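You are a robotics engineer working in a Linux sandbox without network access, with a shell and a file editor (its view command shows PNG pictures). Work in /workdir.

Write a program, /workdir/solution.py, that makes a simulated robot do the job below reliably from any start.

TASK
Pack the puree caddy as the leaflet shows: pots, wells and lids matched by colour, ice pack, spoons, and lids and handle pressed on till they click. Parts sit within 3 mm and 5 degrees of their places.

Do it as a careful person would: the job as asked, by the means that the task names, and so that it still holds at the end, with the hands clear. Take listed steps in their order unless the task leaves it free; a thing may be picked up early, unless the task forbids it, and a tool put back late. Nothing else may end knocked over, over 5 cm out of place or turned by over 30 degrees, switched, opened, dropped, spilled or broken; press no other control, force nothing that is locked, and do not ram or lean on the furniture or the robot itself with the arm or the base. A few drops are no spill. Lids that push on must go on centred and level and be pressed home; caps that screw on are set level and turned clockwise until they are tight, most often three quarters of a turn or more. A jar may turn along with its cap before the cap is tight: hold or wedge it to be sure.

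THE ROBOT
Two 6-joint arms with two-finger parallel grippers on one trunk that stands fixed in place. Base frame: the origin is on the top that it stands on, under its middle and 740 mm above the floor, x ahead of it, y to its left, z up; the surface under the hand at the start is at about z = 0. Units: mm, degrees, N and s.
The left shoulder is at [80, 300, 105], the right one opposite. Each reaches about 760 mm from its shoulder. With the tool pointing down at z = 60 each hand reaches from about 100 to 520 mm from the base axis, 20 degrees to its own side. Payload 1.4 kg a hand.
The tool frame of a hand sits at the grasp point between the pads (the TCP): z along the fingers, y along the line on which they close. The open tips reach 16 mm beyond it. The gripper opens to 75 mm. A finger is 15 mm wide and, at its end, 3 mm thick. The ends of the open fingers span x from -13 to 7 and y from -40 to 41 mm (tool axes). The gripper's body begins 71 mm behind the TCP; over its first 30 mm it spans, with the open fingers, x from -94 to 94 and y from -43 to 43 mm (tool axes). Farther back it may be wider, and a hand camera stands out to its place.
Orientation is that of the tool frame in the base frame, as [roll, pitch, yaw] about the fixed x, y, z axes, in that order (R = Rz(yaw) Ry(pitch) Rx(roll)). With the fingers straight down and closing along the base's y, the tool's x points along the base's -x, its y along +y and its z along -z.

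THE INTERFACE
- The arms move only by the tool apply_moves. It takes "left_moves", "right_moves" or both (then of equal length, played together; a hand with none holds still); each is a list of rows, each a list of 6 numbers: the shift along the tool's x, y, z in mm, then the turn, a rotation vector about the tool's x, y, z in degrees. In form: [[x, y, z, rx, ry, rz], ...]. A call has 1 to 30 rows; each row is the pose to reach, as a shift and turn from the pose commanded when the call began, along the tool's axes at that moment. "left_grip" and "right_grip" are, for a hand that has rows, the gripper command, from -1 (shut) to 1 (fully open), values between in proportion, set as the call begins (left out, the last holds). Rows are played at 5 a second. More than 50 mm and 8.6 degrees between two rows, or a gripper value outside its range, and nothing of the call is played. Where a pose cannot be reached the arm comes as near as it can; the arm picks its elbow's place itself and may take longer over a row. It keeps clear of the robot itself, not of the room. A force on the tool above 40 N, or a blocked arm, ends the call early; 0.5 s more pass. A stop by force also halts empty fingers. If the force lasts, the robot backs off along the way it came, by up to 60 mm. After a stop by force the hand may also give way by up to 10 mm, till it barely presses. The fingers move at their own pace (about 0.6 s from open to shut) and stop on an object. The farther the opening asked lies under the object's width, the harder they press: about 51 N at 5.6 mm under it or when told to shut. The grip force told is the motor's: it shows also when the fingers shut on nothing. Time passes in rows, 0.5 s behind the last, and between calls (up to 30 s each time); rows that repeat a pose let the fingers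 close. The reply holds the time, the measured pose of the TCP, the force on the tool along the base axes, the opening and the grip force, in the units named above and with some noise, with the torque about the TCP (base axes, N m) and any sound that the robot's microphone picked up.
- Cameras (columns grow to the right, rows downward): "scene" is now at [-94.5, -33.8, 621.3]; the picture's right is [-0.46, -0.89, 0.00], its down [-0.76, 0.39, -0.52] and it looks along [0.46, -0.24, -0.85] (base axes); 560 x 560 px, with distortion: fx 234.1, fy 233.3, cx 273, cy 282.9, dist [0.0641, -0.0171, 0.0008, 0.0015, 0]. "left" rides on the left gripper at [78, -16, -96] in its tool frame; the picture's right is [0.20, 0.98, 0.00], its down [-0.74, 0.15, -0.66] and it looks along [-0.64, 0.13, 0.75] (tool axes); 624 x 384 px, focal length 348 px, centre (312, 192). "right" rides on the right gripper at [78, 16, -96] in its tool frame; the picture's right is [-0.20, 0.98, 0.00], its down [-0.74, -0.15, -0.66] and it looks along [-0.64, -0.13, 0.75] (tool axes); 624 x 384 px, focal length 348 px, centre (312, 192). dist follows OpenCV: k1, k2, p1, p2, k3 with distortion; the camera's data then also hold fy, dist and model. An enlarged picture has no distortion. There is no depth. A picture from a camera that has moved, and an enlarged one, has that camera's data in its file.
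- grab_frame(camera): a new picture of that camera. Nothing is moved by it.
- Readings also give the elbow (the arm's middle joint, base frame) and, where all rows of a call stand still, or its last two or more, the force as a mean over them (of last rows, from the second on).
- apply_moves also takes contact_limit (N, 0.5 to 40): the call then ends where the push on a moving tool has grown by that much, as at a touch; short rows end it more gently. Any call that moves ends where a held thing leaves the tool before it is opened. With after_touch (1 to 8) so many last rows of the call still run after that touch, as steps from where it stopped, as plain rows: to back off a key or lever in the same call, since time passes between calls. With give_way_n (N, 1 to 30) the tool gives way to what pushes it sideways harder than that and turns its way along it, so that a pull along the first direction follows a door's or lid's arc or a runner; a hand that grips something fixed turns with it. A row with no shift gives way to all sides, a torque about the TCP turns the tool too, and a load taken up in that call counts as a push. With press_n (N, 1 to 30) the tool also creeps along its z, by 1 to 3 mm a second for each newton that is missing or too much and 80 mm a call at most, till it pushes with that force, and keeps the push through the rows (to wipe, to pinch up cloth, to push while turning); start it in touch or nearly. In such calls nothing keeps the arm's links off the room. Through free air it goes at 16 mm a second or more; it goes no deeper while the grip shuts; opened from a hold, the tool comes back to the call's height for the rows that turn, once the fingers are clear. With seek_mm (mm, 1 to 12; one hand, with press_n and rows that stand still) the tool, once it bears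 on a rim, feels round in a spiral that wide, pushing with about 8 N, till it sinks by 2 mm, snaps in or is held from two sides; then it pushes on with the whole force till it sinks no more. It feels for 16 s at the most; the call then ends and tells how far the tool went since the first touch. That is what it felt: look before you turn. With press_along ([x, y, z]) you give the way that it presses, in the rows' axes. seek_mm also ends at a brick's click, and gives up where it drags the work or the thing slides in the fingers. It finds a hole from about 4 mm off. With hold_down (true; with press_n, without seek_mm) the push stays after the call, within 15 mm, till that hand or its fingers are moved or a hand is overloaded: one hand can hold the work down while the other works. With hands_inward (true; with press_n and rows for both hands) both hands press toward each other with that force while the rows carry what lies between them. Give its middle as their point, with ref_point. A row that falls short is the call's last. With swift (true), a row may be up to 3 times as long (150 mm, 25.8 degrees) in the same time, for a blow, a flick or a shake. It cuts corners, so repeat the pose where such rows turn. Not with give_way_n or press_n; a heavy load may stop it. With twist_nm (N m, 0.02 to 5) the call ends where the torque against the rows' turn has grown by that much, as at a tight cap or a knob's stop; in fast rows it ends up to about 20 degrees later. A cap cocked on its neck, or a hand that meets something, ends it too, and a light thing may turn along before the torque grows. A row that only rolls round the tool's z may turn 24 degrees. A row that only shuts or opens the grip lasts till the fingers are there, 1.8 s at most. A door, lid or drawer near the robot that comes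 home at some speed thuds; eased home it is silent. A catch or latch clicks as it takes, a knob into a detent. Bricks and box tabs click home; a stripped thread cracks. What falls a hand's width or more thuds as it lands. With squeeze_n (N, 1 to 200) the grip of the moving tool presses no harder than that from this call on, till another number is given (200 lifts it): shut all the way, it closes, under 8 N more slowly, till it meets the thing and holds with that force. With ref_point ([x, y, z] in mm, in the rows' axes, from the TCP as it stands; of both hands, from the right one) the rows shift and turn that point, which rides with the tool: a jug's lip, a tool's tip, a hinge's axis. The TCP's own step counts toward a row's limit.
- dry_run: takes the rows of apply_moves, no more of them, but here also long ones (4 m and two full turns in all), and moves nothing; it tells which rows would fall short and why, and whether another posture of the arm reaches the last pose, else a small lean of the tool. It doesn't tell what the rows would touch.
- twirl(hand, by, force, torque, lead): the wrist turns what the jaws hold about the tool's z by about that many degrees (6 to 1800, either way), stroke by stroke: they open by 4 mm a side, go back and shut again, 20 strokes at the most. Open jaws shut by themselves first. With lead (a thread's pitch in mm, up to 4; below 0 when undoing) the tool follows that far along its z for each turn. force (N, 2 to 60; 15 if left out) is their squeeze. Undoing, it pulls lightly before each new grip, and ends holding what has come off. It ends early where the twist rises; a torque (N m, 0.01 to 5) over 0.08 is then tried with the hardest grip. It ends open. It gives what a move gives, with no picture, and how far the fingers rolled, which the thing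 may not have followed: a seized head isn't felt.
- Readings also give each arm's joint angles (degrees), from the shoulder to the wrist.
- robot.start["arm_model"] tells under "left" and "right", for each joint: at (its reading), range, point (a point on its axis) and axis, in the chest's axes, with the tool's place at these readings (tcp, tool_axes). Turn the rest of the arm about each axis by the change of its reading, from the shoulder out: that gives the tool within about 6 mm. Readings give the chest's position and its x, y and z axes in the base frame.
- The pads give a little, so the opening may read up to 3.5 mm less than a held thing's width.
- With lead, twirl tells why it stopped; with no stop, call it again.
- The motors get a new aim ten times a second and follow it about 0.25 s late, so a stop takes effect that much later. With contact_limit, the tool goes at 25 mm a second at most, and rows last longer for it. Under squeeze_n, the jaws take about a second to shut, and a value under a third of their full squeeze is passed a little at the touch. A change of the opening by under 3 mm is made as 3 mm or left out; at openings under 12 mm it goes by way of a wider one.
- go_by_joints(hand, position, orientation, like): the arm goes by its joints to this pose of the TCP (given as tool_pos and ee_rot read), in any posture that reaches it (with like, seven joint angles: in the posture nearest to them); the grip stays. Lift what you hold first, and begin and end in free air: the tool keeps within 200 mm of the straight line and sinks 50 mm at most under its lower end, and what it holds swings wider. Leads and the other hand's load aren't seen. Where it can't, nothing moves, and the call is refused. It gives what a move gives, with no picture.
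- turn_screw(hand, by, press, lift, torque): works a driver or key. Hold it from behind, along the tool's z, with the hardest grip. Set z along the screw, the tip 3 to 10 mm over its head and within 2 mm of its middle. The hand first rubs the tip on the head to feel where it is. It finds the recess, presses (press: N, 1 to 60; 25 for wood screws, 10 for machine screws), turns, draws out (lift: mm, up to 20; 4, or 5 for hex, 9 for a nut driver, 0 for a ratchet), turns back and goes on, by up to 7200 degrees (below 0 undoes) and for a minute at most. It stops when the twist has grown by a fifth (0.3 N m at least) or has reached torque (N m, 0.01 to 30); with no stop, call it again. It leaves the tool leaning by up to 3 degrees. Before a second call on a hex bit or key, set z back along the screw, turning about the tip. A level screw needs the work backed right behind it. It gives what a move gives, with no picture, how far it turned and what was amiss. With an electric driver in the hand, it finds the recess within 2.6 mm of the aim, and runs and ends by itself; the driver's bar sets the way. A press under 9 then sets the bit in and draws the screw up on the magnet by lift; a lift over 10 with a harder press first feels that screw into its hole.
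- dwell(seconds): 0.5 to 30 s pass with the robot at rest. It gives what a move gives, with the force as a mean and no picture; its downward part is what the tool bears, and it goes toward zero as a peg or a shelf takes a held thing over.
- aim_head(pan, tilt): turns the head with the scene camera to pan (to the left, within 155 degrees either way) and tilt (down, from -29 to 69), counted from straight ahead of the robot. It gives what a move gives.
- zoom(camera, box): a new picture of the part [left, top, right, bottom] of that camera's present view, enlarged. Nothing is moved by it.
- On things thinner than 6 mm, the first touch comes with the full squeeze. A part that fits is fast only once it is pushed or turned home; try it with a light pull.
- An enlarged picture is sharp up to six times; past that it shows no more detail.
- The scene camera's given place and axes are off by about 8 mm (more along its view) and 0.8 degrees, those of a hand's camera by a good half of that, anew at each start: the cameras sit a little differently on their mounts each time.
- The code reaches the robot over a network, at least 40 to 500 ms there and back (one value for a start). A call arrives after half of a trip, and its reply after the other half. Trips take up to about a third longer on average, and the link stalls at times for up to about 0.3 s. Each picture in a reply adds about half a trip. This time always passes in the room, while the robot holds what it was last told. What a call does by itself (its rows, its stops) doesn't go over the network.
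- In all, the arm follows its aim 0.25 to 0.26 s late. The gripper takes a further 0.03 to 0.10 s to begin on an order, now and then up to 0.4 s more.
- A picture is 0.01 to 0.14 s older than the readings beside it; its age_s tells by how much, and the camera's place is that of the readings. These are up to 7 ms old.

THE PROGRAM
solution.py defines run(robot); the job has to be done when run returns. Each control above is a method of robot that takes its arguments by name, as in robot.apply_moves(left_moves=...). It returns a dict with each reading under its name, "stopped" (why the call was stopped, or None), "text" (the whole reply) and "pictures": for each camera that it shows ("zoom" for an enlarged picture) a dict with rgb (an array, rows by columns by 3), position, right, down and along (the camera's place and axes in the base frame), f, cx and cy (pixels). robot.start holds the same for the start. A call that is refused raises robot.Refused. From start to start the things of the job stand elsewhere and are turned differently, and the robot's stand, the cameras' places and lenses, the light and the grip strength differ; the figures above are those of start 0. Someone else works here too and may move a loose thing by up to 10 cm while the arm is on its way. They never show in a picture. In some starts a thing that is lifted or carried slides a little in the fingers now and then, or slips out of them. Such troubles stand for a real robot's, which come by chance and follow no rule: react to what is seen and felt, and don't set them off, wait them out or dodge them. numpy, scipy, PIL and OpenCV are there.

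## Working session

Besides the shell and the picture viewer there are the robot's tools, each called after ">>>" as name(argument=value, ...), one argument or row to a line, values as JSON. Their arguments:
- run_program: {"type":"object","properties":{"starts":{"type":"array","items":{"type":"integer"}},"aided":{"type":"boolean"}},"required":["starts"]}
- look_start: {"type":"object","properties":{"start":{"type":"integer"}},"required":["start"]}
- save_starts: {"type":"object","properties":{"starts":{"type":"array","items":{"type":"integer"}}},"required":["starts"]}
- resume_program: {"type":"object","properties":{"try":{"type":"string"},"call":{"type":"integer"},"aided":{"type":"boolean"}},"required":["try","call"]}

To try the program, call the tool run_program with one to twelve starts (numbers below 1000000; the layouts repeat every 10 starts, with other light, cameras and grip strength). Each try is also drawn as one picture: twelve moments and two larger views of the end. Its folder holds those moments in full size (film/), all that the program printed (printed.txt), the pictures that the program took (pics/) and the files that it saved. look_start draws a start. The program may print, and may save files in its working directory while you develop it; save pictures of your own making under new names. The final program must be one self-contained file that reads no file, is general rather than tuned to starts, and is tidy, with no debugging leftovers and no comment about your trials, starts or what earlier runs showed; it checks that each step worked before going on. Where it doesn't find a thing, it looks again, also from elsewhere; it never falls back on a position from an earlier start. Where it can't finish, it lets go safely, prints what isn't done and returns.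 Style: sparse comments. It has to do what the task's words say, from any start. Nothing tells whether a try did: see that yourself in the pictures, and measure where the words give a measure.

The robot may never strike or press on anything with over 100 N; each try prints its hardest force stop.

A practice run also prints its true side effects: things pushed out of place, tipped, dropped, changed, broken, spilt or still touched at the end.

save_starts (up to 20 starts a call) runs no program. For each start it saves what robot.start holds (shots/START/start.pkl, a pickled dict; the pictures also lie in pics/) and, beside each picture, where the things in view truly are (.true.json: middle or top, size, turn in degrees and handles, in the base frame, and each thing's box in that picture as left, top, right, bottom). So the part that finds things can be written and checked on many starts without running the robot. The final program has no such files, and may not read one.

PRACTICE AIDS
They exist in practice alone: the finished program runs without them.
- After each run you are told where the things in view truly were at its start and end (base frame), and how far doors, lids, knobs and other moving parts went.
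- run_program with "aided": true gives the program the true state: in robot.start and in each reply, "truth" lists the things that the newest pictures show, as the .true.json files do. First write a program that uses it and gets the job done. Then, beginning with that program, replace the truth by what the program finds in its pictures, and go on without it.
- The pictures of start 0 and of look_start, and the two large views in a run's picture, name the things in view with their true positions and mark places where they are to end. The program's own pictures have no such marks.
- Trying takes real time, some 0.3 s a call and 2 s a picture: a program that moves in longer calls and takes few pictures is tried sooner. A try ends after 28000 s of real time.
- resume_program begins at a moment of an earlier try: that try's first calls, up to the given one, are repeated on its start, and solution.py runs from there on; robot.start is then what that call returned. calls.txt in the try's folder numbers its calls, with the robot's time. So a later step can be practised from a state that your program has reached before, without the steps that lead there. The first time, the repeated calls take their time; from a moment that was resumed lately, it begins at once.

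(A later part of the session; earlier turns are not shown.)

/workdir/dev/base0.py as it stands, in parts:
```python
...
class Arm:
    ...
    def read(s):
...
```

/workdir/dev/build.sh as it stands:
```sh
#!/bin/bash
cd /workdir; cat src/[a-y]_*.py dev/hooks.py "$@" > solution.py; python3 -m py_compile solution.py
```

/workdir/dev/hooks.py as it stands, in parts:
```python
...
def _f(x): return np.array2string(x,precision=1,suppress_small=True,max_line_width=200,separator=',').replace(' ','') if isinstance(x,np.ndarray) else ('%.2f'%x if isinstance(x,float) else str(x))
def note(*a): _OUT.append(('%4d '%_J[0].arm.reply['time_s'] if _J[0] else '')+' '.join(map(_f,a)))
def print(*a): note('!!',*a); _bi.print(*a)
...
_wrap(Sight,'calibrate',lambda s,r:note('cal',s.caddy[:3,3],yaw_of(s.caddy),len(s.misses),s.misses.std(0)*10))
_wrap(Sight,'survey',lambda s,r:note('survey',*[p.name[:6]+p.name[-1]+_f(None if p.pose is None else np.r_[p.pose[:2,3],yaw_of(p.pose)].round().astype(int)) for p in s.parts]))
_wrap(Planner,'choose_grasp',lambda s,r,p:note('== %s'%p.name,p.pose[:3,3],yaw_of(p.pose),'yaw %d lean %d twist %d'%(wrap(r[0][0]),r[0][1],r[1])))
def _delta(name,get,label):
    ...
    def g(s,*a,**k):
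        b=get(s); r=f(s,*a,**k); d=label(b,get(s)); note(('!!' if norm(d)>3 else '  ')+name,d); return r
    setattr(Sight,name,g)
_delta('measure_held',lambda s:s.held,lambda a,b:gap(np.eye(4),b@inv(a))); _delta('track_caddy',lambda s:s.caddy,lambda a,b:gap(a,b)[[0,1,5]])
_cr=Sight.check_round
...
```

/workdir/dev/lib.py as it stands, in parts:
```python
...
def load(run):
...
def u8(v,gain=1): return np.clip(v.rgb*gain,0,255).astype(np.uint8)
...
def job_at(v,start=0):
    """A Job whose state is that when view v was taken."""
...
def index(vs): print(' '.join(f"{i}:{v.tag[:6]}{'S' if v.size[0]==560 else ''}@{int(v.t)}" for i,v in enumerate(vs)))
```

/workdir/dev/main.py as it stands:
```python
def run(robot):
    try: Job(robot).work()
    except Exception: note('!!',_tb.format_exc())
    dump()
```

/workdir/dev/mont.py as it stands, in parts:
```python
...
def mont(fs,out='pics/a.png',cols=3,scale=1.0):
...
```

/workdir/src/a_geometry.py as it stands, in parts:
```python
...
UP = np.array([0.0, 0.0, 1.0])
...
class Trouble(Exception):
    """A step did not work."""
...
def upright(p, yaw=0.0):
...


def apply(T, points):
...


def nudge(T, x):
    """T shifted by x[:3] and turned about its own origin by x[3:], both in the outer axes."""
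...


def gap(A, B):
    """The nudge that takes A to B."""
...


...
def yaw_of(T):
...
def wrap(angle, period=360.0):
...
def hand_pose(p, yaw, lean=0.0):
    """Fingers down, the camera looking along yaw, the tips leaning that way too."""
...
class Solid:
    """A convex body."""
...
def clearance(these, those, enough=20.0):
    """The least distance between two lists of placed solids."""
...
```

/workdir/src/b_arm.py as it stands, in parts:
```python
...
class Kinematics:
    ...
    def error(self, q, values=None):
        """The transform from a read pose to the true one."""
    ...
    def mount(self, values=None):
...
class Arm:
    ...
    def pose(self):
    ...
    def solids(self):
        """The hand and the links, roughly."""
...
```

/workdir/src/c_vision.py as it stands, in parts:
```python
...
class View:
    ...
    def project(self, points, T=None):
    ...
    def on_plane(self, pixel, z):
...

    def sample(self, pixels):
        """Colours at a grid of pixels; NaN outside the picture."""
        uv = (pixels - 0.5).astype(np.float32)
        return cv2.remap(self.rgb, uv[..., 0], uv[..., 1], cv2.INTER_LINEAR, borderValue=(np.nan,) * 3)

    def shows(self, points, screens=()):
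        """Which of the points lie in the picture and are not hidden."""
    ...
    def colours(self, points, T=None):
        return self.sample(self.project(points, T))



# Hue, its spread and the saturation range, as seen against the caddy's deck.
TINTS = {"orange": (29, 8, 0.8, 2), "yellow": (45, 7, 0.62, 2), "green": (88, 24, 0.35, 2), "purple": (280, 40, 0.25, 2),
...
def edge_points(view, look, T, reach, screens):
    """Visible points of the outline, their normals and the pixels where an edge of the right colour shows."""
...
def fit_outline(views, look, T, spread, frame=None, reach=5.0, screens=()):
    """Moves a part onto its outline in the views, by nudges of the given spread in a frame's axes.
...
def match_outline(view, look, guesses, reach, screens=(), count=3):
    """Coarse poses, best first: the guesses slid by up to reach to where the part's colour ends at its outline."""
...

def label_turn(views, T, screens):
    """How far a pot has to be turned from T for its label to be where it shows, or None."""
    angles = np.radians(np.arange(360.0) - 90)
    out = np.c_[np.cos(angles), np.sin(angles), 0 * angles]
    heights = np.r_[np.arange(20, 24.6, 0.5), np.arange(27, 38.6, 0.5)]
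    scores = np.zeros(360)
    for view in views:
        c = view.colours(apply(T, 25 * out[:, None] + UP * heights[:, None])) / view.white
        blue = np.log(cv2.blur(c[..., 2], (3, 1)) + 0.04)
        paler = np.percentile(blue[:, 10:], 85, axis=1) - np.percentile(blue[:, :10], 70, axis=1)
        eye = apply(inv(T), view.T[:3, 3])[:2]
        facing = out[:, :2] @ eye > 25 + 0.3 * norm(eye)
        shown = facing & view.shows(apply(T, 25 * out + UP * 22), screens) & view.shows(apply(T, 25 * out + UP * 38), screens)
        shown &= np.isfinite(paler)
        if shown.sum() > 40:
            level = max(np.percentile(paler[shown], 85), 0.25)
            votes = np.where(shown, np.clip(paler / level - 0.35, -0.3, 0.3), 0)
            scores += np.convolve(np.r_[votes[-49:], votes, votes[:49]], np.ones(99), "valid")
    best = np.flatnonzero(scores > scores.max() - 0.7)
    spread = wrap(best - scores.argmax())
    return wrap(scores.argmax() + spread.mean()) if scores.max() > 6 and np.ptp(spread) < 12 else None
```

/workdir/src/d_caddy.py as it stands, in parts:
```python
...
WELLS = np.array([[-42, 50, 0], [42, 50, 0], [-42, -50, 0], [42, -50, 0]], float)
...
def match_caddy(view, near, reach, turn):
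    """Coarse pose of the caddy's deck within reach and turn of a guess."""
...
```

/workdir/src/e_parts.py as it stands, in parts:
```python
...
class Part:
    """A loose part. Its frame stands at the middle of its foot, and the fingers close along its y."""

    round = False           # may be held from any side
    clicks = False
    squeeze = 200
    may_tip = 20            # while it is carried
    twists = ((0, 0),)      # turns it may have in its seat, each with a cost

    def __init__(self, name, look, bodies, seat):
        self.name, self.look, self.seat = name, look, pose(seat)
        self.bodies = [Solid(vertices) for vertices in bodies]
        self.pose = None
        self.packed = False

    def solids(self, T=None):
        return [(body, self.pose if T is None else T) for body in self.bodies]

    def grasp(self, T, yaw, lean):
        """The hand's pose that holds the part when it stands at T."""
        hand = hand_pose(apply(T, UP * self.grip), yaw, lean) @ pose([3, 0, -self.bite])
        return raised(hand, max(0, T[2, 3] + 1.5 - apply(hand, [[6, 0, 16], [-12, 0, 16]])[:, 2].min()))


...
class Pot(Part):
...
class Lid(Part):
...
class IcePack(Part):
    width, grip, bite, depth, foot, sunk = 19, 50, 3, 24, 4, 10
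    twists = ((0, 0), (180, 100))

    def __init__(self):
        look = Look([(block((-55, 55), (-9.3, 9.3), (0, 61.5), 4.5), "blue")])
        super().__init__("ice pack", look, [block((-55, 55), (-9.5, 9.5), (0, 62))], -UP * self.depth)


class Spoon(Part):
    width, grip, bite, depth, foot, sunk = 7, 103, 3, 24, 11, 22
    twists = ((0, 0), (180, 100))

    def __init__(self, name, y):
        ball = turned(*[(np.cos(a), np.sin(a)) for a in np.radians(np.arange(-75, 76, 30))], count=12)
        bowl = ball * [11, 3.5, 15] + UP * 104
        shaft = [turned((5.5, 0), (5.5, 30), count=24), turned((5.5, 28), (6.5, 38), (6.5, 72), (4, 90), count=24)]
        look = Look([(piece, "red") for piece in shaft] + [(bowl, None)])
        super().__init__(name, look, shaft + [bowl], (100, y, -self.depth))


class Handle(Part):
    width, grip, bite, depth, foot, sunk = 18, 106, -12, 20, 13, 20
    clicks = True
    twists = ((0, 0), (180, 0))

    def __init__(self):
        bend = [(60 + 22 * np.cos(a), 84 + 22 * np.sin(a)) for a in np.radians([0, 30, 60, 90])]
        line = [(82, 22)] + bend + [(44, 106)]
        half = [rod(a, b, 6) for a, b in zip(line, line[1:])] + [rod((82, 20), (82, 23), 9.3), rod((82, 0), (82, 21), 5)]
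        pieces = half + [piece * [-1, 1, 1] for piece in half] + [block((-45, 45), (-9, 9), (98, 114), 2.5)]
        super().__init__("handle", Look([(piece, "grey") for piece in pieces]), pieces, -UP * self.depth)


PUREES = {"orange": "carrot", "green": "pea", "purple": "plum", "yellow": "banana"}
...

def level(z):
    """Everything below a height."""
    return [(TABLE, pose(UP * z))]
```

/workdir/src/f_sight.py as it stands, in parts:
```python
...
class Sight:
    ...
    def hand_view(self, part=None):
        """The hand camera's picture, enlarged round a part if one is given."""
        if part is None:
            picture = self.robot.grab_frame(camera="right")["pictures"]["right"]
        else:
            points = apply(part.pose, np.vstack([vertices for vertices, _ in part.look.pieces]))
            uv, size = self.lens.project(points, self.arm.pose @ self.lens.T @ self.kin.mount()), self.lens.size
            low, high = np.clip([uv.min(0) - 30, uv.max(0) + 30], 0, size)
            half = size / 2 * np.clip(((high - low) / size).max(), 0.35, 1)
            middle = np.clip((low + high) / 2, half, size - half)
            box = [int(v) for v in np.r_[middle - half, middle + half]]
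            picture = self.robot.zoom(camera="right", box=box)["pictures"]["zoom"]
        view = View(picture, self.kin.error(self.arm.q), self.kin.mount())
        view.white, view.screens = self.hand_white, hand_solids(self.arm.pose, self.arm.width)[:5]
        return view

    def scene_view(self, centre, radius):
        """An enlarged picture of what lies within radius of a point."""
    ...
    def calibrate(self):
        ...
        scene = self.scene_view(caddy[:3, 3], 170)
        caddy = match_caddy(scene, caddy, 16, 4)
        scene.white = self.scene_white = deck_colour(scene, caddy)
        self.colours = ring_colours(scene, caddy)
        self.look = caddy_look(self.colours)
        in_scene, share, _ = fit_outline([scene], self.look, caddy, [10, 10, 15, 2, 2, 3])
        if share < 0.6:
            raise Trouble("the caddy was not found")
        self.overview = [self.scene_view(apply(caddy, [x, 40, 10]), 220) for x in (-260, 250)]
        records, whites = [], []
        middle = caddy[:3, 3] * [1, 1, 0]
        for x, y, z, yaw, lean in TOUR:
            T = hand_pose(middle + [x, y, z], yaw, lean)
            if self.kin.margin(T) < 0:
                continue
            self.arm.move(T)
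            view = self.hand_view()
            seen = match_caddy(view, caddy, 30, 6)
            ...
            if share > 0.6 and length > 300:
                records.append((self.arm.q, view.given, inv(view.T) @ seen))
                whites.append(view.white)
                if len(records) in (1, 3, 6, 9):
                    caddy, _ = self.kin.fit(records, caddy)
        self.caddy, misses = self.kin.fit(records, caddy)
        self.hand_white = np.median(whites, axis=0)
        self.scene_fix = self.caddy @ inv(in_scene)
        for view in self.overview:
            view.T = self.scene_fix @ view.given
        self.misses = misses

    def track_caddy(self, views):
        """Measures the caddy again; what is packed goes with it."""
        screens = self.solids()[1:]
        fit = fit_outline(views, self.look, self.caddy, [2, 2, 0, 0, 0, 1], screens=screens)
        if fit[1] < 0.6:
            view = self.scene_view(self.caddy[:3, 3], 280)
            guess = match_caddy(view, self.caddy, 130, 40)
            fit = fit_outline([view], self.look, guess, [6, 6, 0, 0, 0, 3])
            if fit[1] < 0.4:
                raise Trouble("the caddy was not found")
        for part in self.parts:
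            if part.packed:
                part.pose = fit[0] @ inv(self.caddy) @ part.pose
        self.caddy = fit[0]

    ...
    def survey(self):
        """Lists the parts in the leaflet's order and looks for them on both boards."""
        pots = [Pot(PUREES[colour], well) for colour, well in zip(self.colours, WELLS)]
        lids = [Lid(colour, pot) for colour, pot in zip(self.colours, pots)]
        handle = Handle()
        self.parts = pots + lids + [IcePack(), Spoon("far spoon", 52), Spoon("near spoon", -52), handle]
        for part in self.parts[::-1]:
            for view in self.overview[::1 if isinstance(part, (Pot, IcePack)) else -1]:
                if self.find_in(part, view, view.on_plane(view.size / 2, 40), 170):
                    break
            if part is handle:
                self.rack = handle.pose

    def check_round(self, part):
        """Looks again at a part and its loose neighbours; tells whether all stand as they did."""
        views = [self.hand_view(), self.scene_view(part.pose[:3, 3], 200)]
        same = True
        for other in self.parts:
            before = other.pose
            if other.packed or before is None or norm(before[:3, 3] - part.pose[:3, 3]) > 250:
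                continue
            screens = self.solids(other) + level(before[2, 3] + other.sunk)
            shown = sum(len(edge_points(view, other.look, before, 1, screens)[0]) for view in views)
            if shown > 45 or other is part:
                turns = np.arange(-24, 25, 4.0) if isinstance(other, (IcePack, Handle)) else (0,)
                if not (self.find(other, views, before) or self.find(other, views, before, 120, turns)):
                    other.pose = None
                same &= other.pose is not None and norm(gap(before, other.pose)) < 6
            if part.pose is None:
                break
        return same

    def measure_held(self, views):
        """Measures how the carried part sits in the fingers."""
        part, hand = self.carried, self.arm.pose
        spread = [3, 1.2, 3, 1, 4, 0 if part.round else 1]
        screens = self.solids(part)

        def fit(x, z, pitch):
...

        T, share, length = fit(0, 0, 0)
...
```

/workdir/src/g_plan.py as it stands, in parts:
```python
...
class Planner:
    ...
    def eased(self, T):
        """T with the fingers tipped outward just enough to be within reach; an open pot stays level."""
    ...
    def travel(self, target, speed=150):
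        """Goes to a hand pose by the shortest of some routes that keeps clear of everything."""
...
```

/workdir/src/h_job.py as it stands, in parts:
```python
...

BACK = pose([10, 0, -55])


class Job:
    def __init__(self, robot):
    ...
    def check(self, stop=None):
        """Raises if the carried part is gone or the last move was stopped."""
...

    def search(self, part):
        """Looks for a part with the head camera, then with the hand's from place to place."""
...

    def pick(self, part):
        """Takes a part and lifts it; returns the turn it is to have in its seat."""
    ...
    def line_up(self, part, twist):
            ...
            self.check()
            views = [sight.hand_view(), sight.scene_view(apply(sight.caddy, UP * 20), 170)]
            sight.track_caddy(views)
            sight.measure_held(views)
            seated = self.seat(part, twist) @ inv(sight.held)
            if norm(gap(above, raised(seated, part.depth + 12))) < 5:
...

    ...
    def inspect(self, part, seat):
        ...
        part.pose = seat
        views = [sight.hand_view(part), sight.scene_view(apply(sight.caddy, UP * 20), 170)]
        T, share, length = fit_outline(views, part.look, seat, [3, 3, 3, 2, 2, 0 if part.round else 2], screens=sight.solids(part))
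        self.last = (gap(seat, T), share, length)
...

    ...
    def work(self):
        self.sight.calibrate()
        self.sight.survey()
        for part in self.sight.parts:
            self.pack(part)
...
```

View /workdir/start0/pics/000_scene.png

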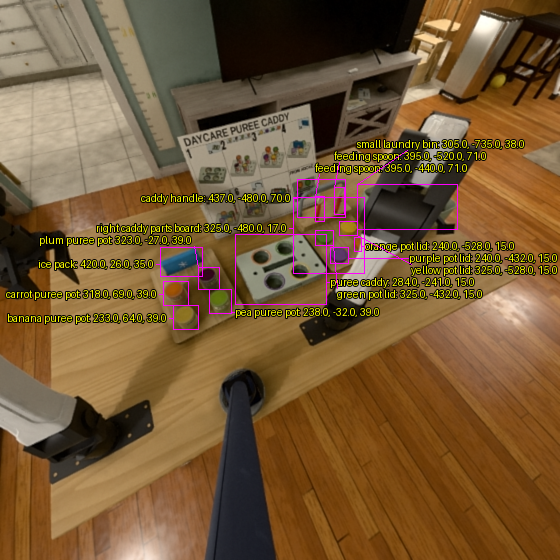

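```bash
cd /workdir && ls runs runs/011_start0 && python3 -c "
import sys; sys.path.insert(0,'dev')
from lib import *
vs=load('011_start0'); index(vs)
mont([u8(v,1.3) for v in vs if v.tag=='<listcomp>' or v.tag=='calibrate' and v.size[0]==560][:4],'pics/a.png',2,1)
"; cat dev/mont.py; python3 - <<'E'
import json,glob
for s in range(10):
    f=sorted(glob.glob(f'/workdir/shots/{s}/pics/*scene.true.json'))[0]
    d=json.load(open(f))
    if s==0: print(json.dumps(d)[:1500])
E
```

```text
runs:
002_start1
003_start0
004_start0
005_start0
005_start1
005_start2
005_start3
006_start2
007_start1
007_start9
008_start1
009_start0
009_start4
010_start0
011_start0

runs/011_start0:
calls.txt
film
film.png
notes.txt
pics
printed.txt
solution.py
views.pkl
0:calibrS@0 1:calibrS@0 2:calibrS@0 3:calibrS@0 4:calibr@5 5:calibr@8 6:calibr@11 7:calibr@14 8:calibr@16 9:calibr@20 10:calibr@23 11:calibr@26 12:calibr@29 13:calibr@32 14:calibr@36 15:calibr@39 16:calibr@42 17:calibr@45 18:calibr@47 19:check_@66 20:check_S@66 21:check_@70 22:check_S@70 23:pick@88 24:pick@98 25:pickS@98 26:line_u@108 27:line_uS@108 28:inspec@139 29:inspecS@139 30:check_@147 31:check_S@147 32:check_@151 33:check_S@151 34:pick@159 35:pick@165 36:pickS@165 37:line_u@170 38:line_uS@170 39:inspec@199 40:inspecS@199 41:check_@207 42:check_S@207 43:check_@211 44:check_S@211 45:pick@222 46:pick@229 47:pickS@229 48:line_u@235 49:line_uS@235 50:inspec@259 51:inspecS@259 52:check_@267 53:check_S@267 54:pick@275 55:pick@285 56:pickS@285 57:line_u@295 58:line_uS@295 59:inspec@318 60:inspecS@318 61:searchS@321 62:searchS@321 63:searchS@321 64:searchS@326 65:searchS@326 66:searchS@326 67:searchS@335 68:searchS@335 69:searchS@335 70:searchS@339 71:searchS@339 72:searchS@339 73:searchS@348 74:searchS@348 75:searchS@348 76:searchS@352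 77:searchS@352 78:searchS@352 79:searchS@361 80:searchS@361 81:searchS@361 82:searchS@365 83:searchS@365 84:searchS@365
import sys
from PIL import Image, ImageDraw
def mont(fs,out='pics/a.png',cols=3,scale=1.0):
    ims=[Image.open(f).convert('RGB') if isinstance(f,str) else Image.fromarray(f) for f in fs]
    ims=[i.resize((int(i.width*scale),int(i.height*scale)),Image.LANCZOS) for i in ims]
    w=max(i.width for i in ims)
    rows=[ims[k:k+cols] for k in range(0,len(ims),cols)]
    H=sum(max(i.height for i in r) for r in rows)
    im=Image.new('RGB',(w*min(cols,len(ims)),H));y=0;k=0
    for r in rows:
        for j,i in enumerate(r):
            im.paste(i,(j*w,y))
            if isinstance(fs[k],str): ImageDraw.Draw(im).text((j*w+3,y+3),fs[k].split('/')[-1],fill=(0,255,255))
            k+=1
        y+=max(i.height for i in r)
    im.save('/workdir/'+out)
if __name__=='__main__':
    mont(sys.argv[3:],cols=int(sys.argv[1]),scale=float(sys.argv[2]))
{"time_s": 0.0, "things": [{"name": "puree caddy", "centre": [284.0, -241.0, 15.0], "size": [236.0, 170.0, 30.0], "yaw": -91.0, "tilt": 0, "foot_top_z": [0.0, 30.0], "box": [235, 234, 326, 304]}, {"name": "carrot puree pot", "centre": [318.0, 69.0, 39.0], "size": [50.0, 50.0, 50.0], "yaw": -112.0, "tilt": 0, "foot_top_z": [14.0, 64.0], "box": [163, 281, 188, 305]}, {"name": "pea puree pot", "centre": [238.0, -32.0, 39.0], "size": [50.0, 50.0, 50.0], "yaw": -92.0, "tilt": 0, "foot_top_z": [14.0, 64.0], "box": [209, 289, 231, 313]}, {"name": "plum puree pot", "centre": [323.0, -27.0, 39.0], "size": [50.0, 50.0, 50.0], "yaw": -72.0, "tilt": 0, "foot_top_z": [14.0, 64.0], "box": [198, 267, 219, 289]}, {"name": "banana puree pot", "centre": [233.0, 64.0, 39.0], "size": [50.0, 50.0, 50.0], "yaw": -52.0, "tilt": 0, "foot_top_z":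 [14.0, 64.0], "box": [173, 305, 198, 329]}, {"name": "ice pack", "centre": [420.0, 26.0, 35.0], "size": [110.0, 19.0, 62.0], "yaw": -87.0, "tilt": 0, "foot_top_z": [4.0, 66.0], "box": [160, 247, 202, 276]}, {"name": "feeding spoon", "centre": [395.0, -440.0, 71.0], "size": [22.0, 13.0, 119.0], "yaw": -90.0, "tilt": 0, "foot_top_z": [11.0, 130.0], "box": [315, 196, 324, 221]}, {"name": "feeding spoon", "centre": [395.0, -520.0, 71.0], "size": [22.0, 13.0, 119.0], "yaw": -90.0, "tilt": 0, "foot_top_z": [11.0, 130.0], "box": [334, 187, 344, 214]}, {"name": "orange pot lid", "centre": [240.0, -528.0, 15.0], "size": [56.0, 56.0, 12.0], "yaw": -90.0, "tilt": 0, "f
```

```bash
cd /workdir && cat > dev/lab1.py <<'E'
from lib import *
vs=load('011_start0')
truth={'carrot pot':-112,'pea pot':-92,'plum pot':-72,'banana pot':-52}
ims=[]
for i,name in [(19,'carrot pot'),(23,'carrot pot'),(19,'plum pot'),(30,'plum pot'),(41,'plum pot'),(43,'plum pot'),(45,'plum pot'),(30,'pea pot'),(34,'pea pot'),(52,'banana pot'),(54,'banana pot'),(2,'plum pot'),(2,'pea pot'),(2,'banana pot'),(2,'carrot pot'),(42,'plum pot')]:
    v=vs[i]; j=job_at(vs[max(i,19)]); p=j.P[name]
    if i<19: v.T=vs[20].T@inv(vs[20].given)@v.given
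    T,_,_=fit_outline([v],p.look,p.pose,[3,3,0.5,0,0,0])
    T=upright(T[:3,3],truth[name])
    a=np.radians(np.arange(-100,100,0.5)-90); out=np.c_[np.cos(a),np.sin(a),0*a]; h=np.arange(50,0,-0.4)
    c=v.colours(apply(T,25*out[None]+UP*h[:,None,None]))/v.white
    im=np.clip(np.nan_to_num(c)*200,0,255).astype(np.uint8).copy()
    for x in (-49,49): im[:12,int((x+100)*2)]=(0,255,255)
    cv2.putText(im,str(i),(2,12),0,0.4,(0,255,255)); ims.append(im)
mont(ims,'pics/a.png',3,1)
E
cd dev && python3 lab1.py
```

```text
(no output)
```

View /workdir/pics/a.png

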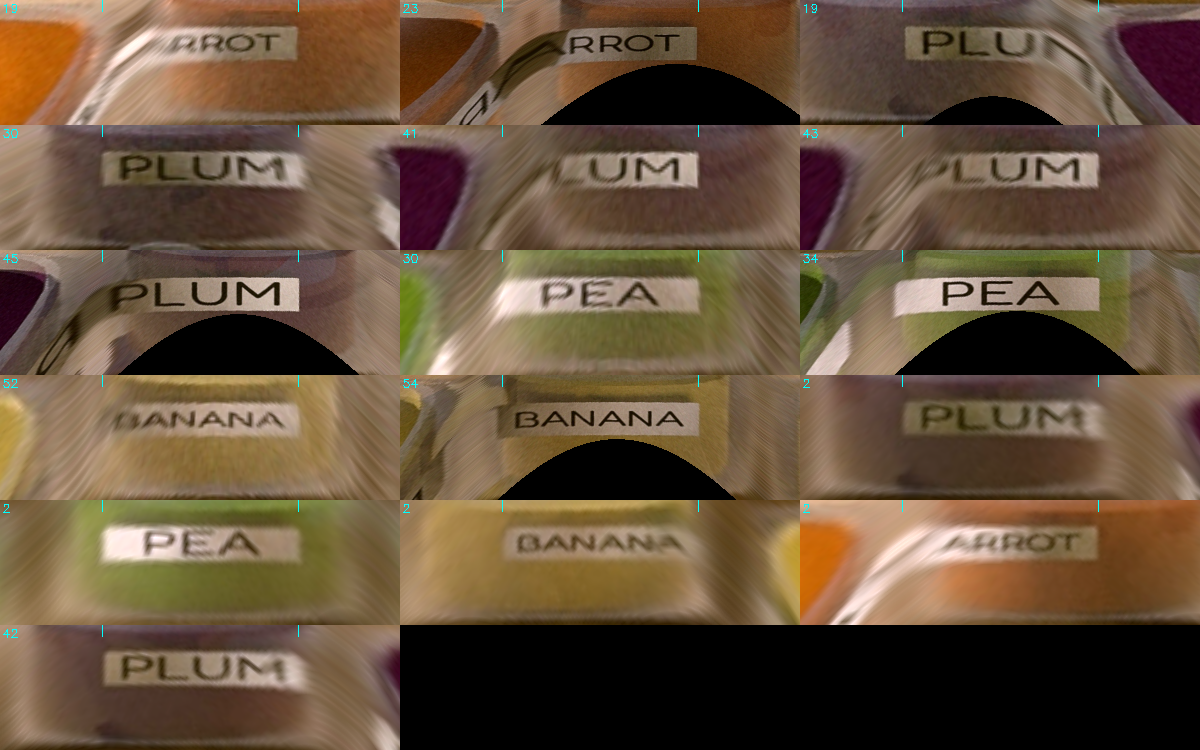

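```bash
cd /workdir && python3 - <<'E'
import re
s=open('src/c_vision.py').read()
i=s.index('def label_turn')
s=s[:i]+'''def label_turn(views, T, screens):
    """How far a pot has to be turned from T for its label to be where it shows, or None."""
    angles = np.radians(np.arange(360.0) - 90)
    out = np.c_[np.cos(angles), np.sin(angles), 0 * angles]
    heights = np.arange(20, 45.5, 0.5)
    ends, length = np.zeros(360), np.zeros(360)
    for view in views:
        eye = apply(inv(T), view.T[:3, 3])[:2]
        shown = out[:, :2] @ eye > 25 + 0.3 * norm(eye)
        for z in (23, 41):
            shown &= view.shows(apply(T, 25 * out + UP * z), screens)
        if shown.sum() < 30:
            continue
        c = np.nan_to_num(view.colours(apply(T, 25 * out + UP * heights[:, None, None])) / view.white)[..., 1:]
        c = cv2.morphologyEx(cv2.blur(c, (3, 3)), cv2.MORPH_CLOSE, np.ones((9, 11)))
        label, below = (np.log(c[(heights > a) & (heights < b)].mean(0) + 0.04) for a, b in ((28, 37), (20.5, 24)))
        paler = (label - below).max(1)
        step = np.clip(np.roll(paler, -3) - np.roll(paler, 3), -0.4, 0.4) * np.roll(shown, 3) * np.roll(shown, -3)
        votes = np.clip(paler - 0.13, -0.1, 0.1) * shown
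        ends += gaussian_filter1d(np.roll(step, 49) - np.roll(step, -49), 1.5, mode="wrap")
        length += np.convolve(np.r_[votes[-49:], votes, votes[:49]], np.ones(99), "valid")
    best = (length + 6 * ends).argmax()
    return wrap(float(best)) if length[best] > 3 and ends[best] > 0.12 else None

'''
open('src/c_vision.py','w').write(s)
E
cat > dev/lab2.py <<'E'
from lib import *
vs=load('011_start0')
truth={'carrot pot':-112,'pea pot':-92,'plum pot':-72,'banana pot':-52}
last={'carrot pot':23,'pea pot':34,'plum pot':45,'banana pot':54}
for name in truth:
  out=[]
  for i in [2]+list(range(19,last[name]+1)):
    v=vs[i]; j=job_at(vs[max(i,19)]); p=j.P[name]
    if i<19: v.T=vs[20].T@inv(vs[20].given)@v.given
    scr=j.sight.solids(p)
    T,sh,l=fit_outline([v],p.look,upright(p.pose[:3,3],truth[name]),[3,3,0.5,0,0,0],screens=scr)
    if l<40: continue
    out.append('%d%s:%s'%(i,'S'*int(v.size[0]==560),label_turn([v],T,scr)))
  print(name,*out)
E
cd dev && python3 lab2.py
```

```text
carrot pot 2S:0.0 19:0.0 20S:22.0 21:0.0 22S:21.0 23:13.0
pea pot 2S:1.0 20S:0.0 22S:0.0 25S:None 30:1.0 31S:-2.0 32:1.0 33S:-2.0 34:1.0
plum pot 2S:-1.0 19:1.0 20S:-1.0 21:1.0 22S:-1.0 25S:-1.0 26:0.0 30:-1.0 32:-1.0 41:0.0 42S:-1.0 43:1.0 44S:-1.0 45:1.0
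banana pot 2S:0.0 20S:0.0 22S:0.0 25S:1.0 30:0.0 31S:0.0 32:1.0 33S:0.0 36S:1.0 41:-1.0 42S:0.0 43:-1.0 44S:0.0 47S:None 52:1.0 53S:1.0 54:10.0
```

```bash
cd /workdir && sed -i 's/for z in (23, 41):/for z in (19, 40):/; s/heights = np.arange(20, 45.5, 0.5)/heights = np.arange(20, 40, 0.5)/' src/c_vision.py && cd dev && python3 lab2.py && cat > t.py <<'E'
from lib import *
vs=load('011_start0')
mont([u8(vs[i],1.3) for i in (20,22,19,23)],'pics/a.png',2,1)
E
python3 t.py
```

```text
carrot pot 2S:0.0 19:0.0 20S:22.0 21:0.0 22S:21.0 23:None
pea pot 2S:1.0 20S:0.0 22S:0.0 25S:None 30:1.0 31S:-2.0 32:1.0 33S:-2.0 34:None
plum pot 2S:-1.0 19:1.0 20S:-1.0 21:1.0 22S:-1.0 25S:-1.0 26:0.0 30:-1.0 32:-1.0 41:0.0 42S:-1.0 43:1.0 44S:-1.0 45:None
banana pot 2S:0.0 20S:0.0 22S:0.0 25S:1.0 30:0.0 31S:0.0 32:1.0 33S:0.0 36S:1.0 41:-1.0 42S:0.0 43:-1.0 44S:0.0 47S:None 52:1.0 53S:1.0 54:None
```

View /workdir/pics/a.png

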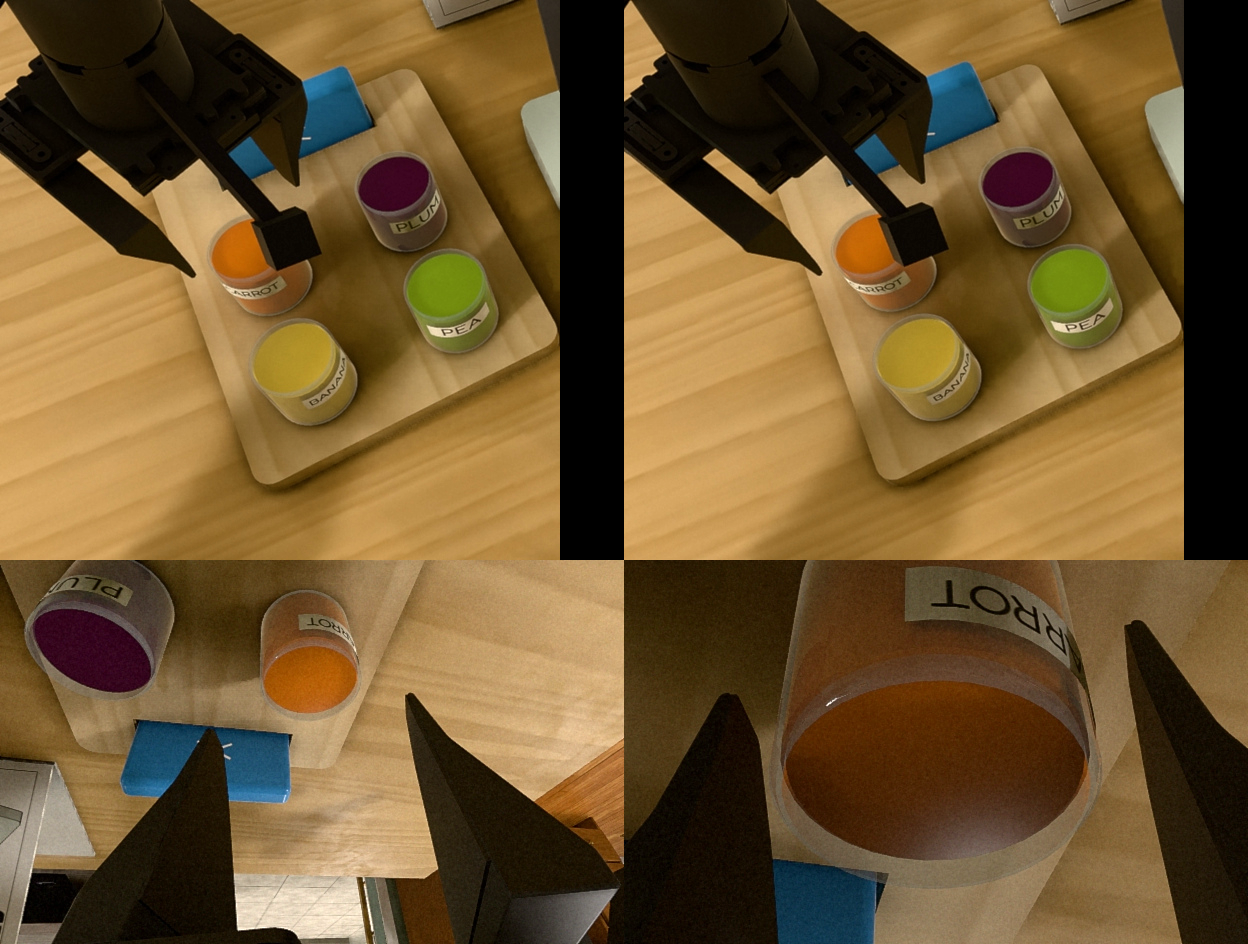

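```bash
cd /workdir && python3 - <<'E'
s=open('src/f_sight.py').read()
s=s.replace("points = apply(part.pose, np.vstack([vertices for vertices, _ in part.look.pieces]))","points = apply(part.pose, np.vstack([body.vertices for body in part.bodies]))")
s=s.replace("        self.overview = [self.scene_view(apply(caddy, [x, 40, 10]), 220) for x in (-260, 250)]\n","")
s=s.replace("""        for view in self.overview:
            view.T = self.scene_fix @ view.given
""","")
i=s.index('    def track_caddy'); j=s.index('    def measure_held')
s=s[:i]+'''    def caddy_views(self):
        """Both cameras' views of the caddy, which is measured anew; what is packed goes with it."""
        hand, scene = self.hand_view(), self.scene_view(apply(self.caddy, UP * 20), 170)
        screens = self.solids()[1:]
        T, share, length = fit_outline([scene], self.look, self.caddy, [2, 2, 0, 0, 0, 1], screens=screens)
        if share < 0.6 or length < 250:
            T, share, _ = fit_outline([hand, scene], self.look, self.caddy, [2, 2, 0, 0, 0, 1], screens=screens)
        if share < 0.6:
            scene = self.scene_view(self.caddy[:3, 3], 280)
            T, share, _ = fit_outline([scene], self.look, match_caddy(scene, self.caddy, 130, 40), [6, 6, 0, 0, 0, 3])
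            if share < 0.4:
                raise Trouble("the caddy was not found")
        for part in self.parts:
            if part.packed:
                part.pose = T @ inv(self.caddy) @ part.pose
        self.caddy = T
        seen, share, _ = fit_outline([hand], self.look, T, [0.7] * 3 + [0.35] * 3, hand.T, 4, self.solids()[1:])
        if share > 0.6:
            hand.T = T @ inv(seen) @ hand.T
        return [hand, scene]

    def candidates(self, part, views, near, reach):
        """Poses within reach of a guess at which a standing part shows, each with how well it does."""
        guesses = [near]
        if reach:
            turns = [nudge(near, np.r_[0, 0, 0, 0, 0, turn]) for turn in part.turns]
            screens = self.solids(part) + level(near[2, 3] + part.sunk)
            guesses = [view.slid(T, part.look.middle, z) for view in views
                       for T in match_outline(view, part.look, turns, reach, screens, 4) for z in part.floors]
        others = self.solids(part)[1 + (self.rack is not None):]
        found = []
        for guess in guesses:
            screens = self.solids(part) + level(guess[2, 3] + part.sunk)
            T, share, length = fit_outline(views, part.look, guess, [6, 6, 0.7, 0, 0, 4 * (len(part.turns) > 1)], screens=screens)
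            core = [(Solid(body.vertices * [0.8, 0.8, 1] + UP * 8), T) for body in part.bodies[:1]]
            if share > (0.68 if reach else 0.6) and length > 50 and (not others or clearance(core, others, 1) > 0.1):
                found.append((share ** 2 * np.sqrt(length) * (1.15 if abs(T[2, 3] - part.foot) < 2.5 else 1), T))
        return found

    def find(self, part, views, near, reach=0):
        """Looks for a standing part within reach of a guess, and keeps its pose if it is there."""
        found = self.candidates(part, views, near, reach)
        if found:
            part.pose = max(found, key=lambda item: item[0])[1]
            turn = label_turn(views, part.pose, self.solids(part)) if isinstance(part, Pot) else None
            if turn is not None:
                part.pose = part.pose @ upright([0, 0, 0], turn)
            if isinstance(part, Handle) and self.rack is None:
                self.rack = part.pose
        return bool(found)

    def survey(self):
        """Looks all over the table for the parts whose places are not known."""
        places = [apply(self.caddy, [x, 30, 0]) for x in (-260, 0, 250)]
        views = [(self.scene_view(place, 220), place) for place in places]
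        hand = self.hand_view()
        views.append((hand, hand.on_plane(hand.size * [0.5, 0.3], 30)))
        found = []
        for part, (view, place) in itertools.product(self.parts, views):
            if part.pose is None:
                near = upright([place[0], place[1], part.foot], yaw_of(self.caddy))
                found += [(score, part, view, T) for score, T in self.candidates(part, [view], near, 170)]
        for _, part, view, T in sorted(found, key=lambda item: -item[0]):
            if part.pose is None:
                self.find(part, [view], T)

    def check_round(self, part):
        """Looks again at a part and its loose neighbours; tells whether all stand as they did."""
        views = [self.hand_view(), self.scene_view(part.pose[:3, 3], 200)]
        same = True
        for other in sorted(self.parts, key=lambda other: other is not part):
            before = other.pose
            if other.packed or before is None or norm(before[:3, 3] - part.pose[:3, 3]) > 250:
                continue
            screens = self.solids(other) + level(before[2, 3] + other.sunk)
            shown = sum(len(edge_points(view, other.look, before, 1, screens)[0]) for view in views)
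            if shown > 45 or other is part:
                if not (self.find(other, views, before) or self.find(other, views, before, 120)):
                    other.pose = None
                same &= other.pose is not None and norm(gap(before, other.pose)) < 6
            if part.pose is None:
                break
        return same

'''+s[j:]
s=s.replace("""        self.misses = misses
""","""        self.misses = misses
        self.parts = list_parts(self.colours)
""")
open('src/f_sight.py','w').write(s)

s=open('src/c_vision.py').read()
s=s.replace('''    def sample(self, pixels):''','''    def slid(self, T, point, z):
        """T moved to the height z along the line of sight to one of its points."""
        ray = apply(T, point) - self.T[:3, 3]
        return pose(ray * (z - T[2, 3]) / min(ray[2], -1)) @ T

    def sample(self, pixels):''')
s=s.replace('''        return self.sample(self.project(points, T))



''','''        return self.sample(self.project(points, T))


''')
open('src/c_vision.py','w').write(s)

s=open('src/e_parts.py').read()
s=s.replace('''    twists = ((0, 0),)      # turns it may have in its seat, each with a cost
''','''    twists = ((0, 0),)      # turns it may have in its seat, each with a cost
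    turns = (0,)            # turns at which it is looked for
    floors = (0, 9, 14, 30)
''')
s=s.replace('''    width, grip, bite, depth, foot, sunk = 19, 50, 3, 24, 4, 10
''','''    width, grip, bite, depth, foot, sunk = 19, 50, 3, 24, 4, 10
    turns, floors = range(-24, 25, 4), (4,)
''')
s=s.replace('''    width, grip, bite, depth, foot, sunk = 7, 103, 3, 24, 11, 22
''','''    width, grip, bite, depth, foot, sunk = 7, 103, 3, 24, 11, 22
    floors = (11,)
''')
s=s.replace('''    width, grip, bite, depth, foot, sunk = 18, 106, -12, 20, 13, 20
''','''    width, grip, bite, depth, foot, sunk = 18, 106, -12, 20, 13, 20
    turns, floors = range(-24, 25, 4), (13,)
''')
s=s.replace('''def level(z):''','''def list_parts(colours):
    """The parts in the leaflet's order, for wells of these colours."""
    pots = [Pot(PUREES[colour], well) for colour, well in zip(colours, WELLS)]
    lids = [Lid(colour, pot) for colour, pot in zip(colours, pots)]
    return pots + lids + [IcePack(), Spoon("left spoon", 52), Spoon("right spoon", -52), Handle()]


def level(z):''').replace("left spoon","far spoon").replace("right spoon","near spoon")
open('src/e_parts.py','w').write(s)

s=open('src/h_job.py').read()
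i=s.index('    def search'); j=s.index('    def pick')
s=s[:i]+'''    def search(self, parts):
        """Looks from place to place till these parts have shown."""
        for x, y, z, yaw in LOOKOUTS:
            if any(part.pose is None for part in parts):
                self.check(self.plan.travel(self.plan.eased(hand_pose(self.sight.caddy[:3, 3] * [1, 1, 0] + [x, y, z], yaw))))
                self.sight.survey()

'''+s[j:]
s=s.replace('''BACK = pose([10, 0, -55])
''','''BACK = pose([10, 0, -55])
# Where the hand stands while parts are looked for: shift from the caddy's middle, height and yaw.
LOOKOUTS = [(20, 190, 140, 20), (-40, -260, 150, -20), (40, 290, 150, 40), (20, -180, 160, 20), (40, 0, 160, 0)]
''')
s=s.replace('''            if part.pose is None:
                self.search(part)
''','''            self.search([part])
            if part.pose is None:
                raise Trouble(f"the {part.name} was not found")
''')
s=s.replace('''            views = [sight.hand_view(), sight.scene_view(apply(sight.caddy, UP * 20), 170)]
            sight.track_caddy(views)
            sight.measure_held(views)
''','''            sight.measure_held(sight.caddy_views())
''')
s=s.replace('''        views = [sight.hand_view(part), sight.scene_view(apply(sight.caddy, UP * 20), 170)]
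''','''        views = sight.caddy_views()
''')
s=s.replace('''        self.sight.survey()
        for part''','''        self.search(self.sight.parts)
        for part''')
open('src/h_job.py','w').write(s)

s=open('dev/hooks.py').read()
s=s.replace("_delta('track_caddy',","_delta('caddy_views',")
s=s.replace("b=get(s); r=f(s,*a,**k); d=label(b,get(s)); note(","b=get(s); r=f(s,*a,**k); d=label(b,get(s))\n        if name=='caddy_views': d=np.r_[d,gap(s.kin.error(s.arm.q)@r[0].given@s.kin.mount(),r[0].T)]\n        note(")
s=s.replace("p.name[:6]+p.name[-1]+_f(None if p.pose is None else np.r_[p.pose[:2,3],yaw_of(p.pose)].round().astype(int))","p.name[:3]+p.name[-1]+_f(None if p.pose is None else np.r_[p.pose[:3,3],yaw_of(p.pose)].round().astype(int))")
open('dev/hooks.py','w').write(s)
E
dev/build.sh dev/main.py && echo ok
```

```text
ok
```

>>> run_program(
  starts=[0,1],
)

```text
start 0: the program ran to its end; ended at 904 s after 580 calls; force stops 0; side effects: none; picture: runs/012_start0/film.png
truly, at the start (base frame, mm): puree caddy middle [284.0, -241.0, 15.0], turned -91.0 degrees; carrot puree pot middle [318.0, 69.0, 39.0], turned -112.0 degrees; pea puree pot middle [238.0, -32.0, 39.0], turned -92.0 degrees; plum puree pot middle [323.0, -27.0, 39.0], turned -72.0 degrees; banana puree pot middle [233.0, 64.0, 39.0], turned -52.0 degrees; ice pack middle [420.0, 26.0, 35.0], turned -87.0 degrees; feeding spoon middle [395.0, -440.0, 71.0], turned -90.0 degrees; feeding spoon middle [395.0, -520.0, 71.0], turned -90.0 degrees; orange pot lid middle [240.0, -528.0, 15.0], turned -90.0 degrees; green pot lid middle [325.0, -432.0, 15.0], turned -90.0 degrees; purple pot lid middle [240.0, -432.0, 15.0], turned -90.0 degrees; yellow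 pot lid middle [325.0, -528.0, 15.0], turned -90.0 degrees; caddy handle middle [437.0, -480.0, 70.0], turned -90.0 degrees; right caddy parts board middle [325.0, -480.0, 17.0], turned -90.0 degrees; small laundry bin middle [305.0, -735.0, 38.0], turned -90.0 degrees; orange t-shirt middle [317.0, -742.0, 33.0], its own corners (two of the hem, then the upper outer ends) [[262.0, -773.0, 6.0], [273.0, -707.0, 6.0], [298.0, -658.0, 8.0], [345.0, -766.0, 5.0]], the middle of its top edge [317.0, -680.0, 31.0], 21% lying open
truly, at the end (base frame, mm): puree caddy middle [284.0, -241.0, 15.0], turned -91.0 degrees; carrot puree pot middle [335.0, -201.0, 31.0], turned -91.0 degrees; pea puree pot middle [332.0, -285.0, 31.0], turned -92.0 degrees; plum puree pot middle [234.0, -199.0, 31.0], turned -114.0 degrees; banana puree pot middle [233.0, -282.0, 31.0], turned -101.0 degrees; ice pack middle [284.0, -242.0, 37.0], turned -91.0 degrees; feeding spoon middle [229.0, -340.0, 66.0], turned -90.0 degrees; feeding spoon middle [334.0, -342.0, 66.0], turned -90.0 degrees; orange pot lid middle [335.0, -201.0, 55.0], turned -90.0 degrees; green pot lid middle [332.0, -285.0, 55.0], turned -89.0 degrees; purple pot lid middle [234.0, -199.0, 55.0], turned -10.0 degrees; yellow pot lid middle [233.0, -282.0, 55.0], turned -110.0 degrees; caddy handle middle [284.0, -241.0, 67.0], turned 89.0 degrees; right caddy parts board middle [325.0, -480.0, 17.0], turned -90.0 degrees; small laundry bin middle [305.0, -735.0, 38.0], turned -90.0 degrees; orange t-shirt middle [317.0, -742.0, 33.0], its own corners (two of the hem, then the upper outer ends) [[262.0, -773.0, 6.0], [273.0, -707.0, 6.0], [298.0, -658.0, 8.0], [345.0, -766.0, 5.0]], the middle of its top edge [317.0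, -680.0, 31.0], 21% lying open
the plum pot slipped out of the fingers

start 1: the program ran to its end; ended at 182 s after 105 calls; force stops 0; side effects: pea pot is still touched; picture: runs/012_start1/film.png
truly, at the start (base frame, mm): puree caddy middle [279.0, -237.0, 15.0], turned -95.0 degrees; carrot puree pot middle [330.0, 59.0, 39.0], turned -112.0 degrees; pea puree pot middle [250.0, -41.0, 39.0], turned -92.0 degrees; plum puree pot middle [335.0, -37.0, 39.0], turned -72.0 degrees; banana puree pot middle [245.0, 55.0, 39.0], turned -52.0 degrees; ice pack middle [432.0, 16.0, 35.0], turned -87.0 degrees; feeding spoon middle [395.0, -440.0, 71.0], turned -90.0 degrees; feeding spoon middle [395.0, -520.0, 71.0], turned -90.0 degrees; orange pot lid middle [240.0, -528.0, 15.0], turned -90.0 degrees; green pot lid middle [325.0, -432.0, 15.0], turned -90.0 degrees; purple pot lid middle [240.0, -432.0, 15.0], turned -90.0 degrees; yellow pot lid middle [325.0, -528.0, 15.0], turned -90.0 degrees; caddy handle middle [437.0, -480.0, 70.0], turned -90.0 degrees; right caddy parts board middle [325.0, -480.0, 17.0], turned -90.0 degrees; small laundry bin middle [305.0, -735.0, 38.0], turned -90.0 degrees; orange t-shirt middle [317.0, -742.0, 33.0], its own corners (two of the hem, then the upper outer ends) [[262.0, -773.0, 6.0], [273.0, -707.0, 6.0], [298.0, -658.0, 8.0], [345.0, -766.0, 5.0]], the middle of its top edge [317.0, -680.0, 31.0], 21% lying open
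truly, at the end (base frame, mm): puree caddy middle [279.0, -237.0, 15.0], turned -95.0 degrees; carrot puree pot middle [331.0, -200.0, 31.0], turned -94.0 degrees; pea puree pot middle [252.0, -39.0, 53.0], turned -92.0 degrees; plum puree pot middle [335.0, -37.0, 39.0], turned -72.0 degrees; banana puree pot middle [245.0, 55.0, 39.0], turned -52.0 degrees; ice pack middle [432.0, 16.0, 35.0], turned -87.0 degrees; orange pot lid middle [240.0, -528.0, 15.0], turned -90.0 degrees; purple pot lid middle [240.0, -432.0, 15.0], turned -90.0 degrees; left caddy parts board middle [332.0, 11.0, 7.0], turned -87.0 degrees; puree caddy leaflet middle [587.0, -229.0, 133.0], turned -90.0 degrees
there is no free way for the hand
there is no free way for the hand
there is no free way for the hand
there is no free way for the hand
```

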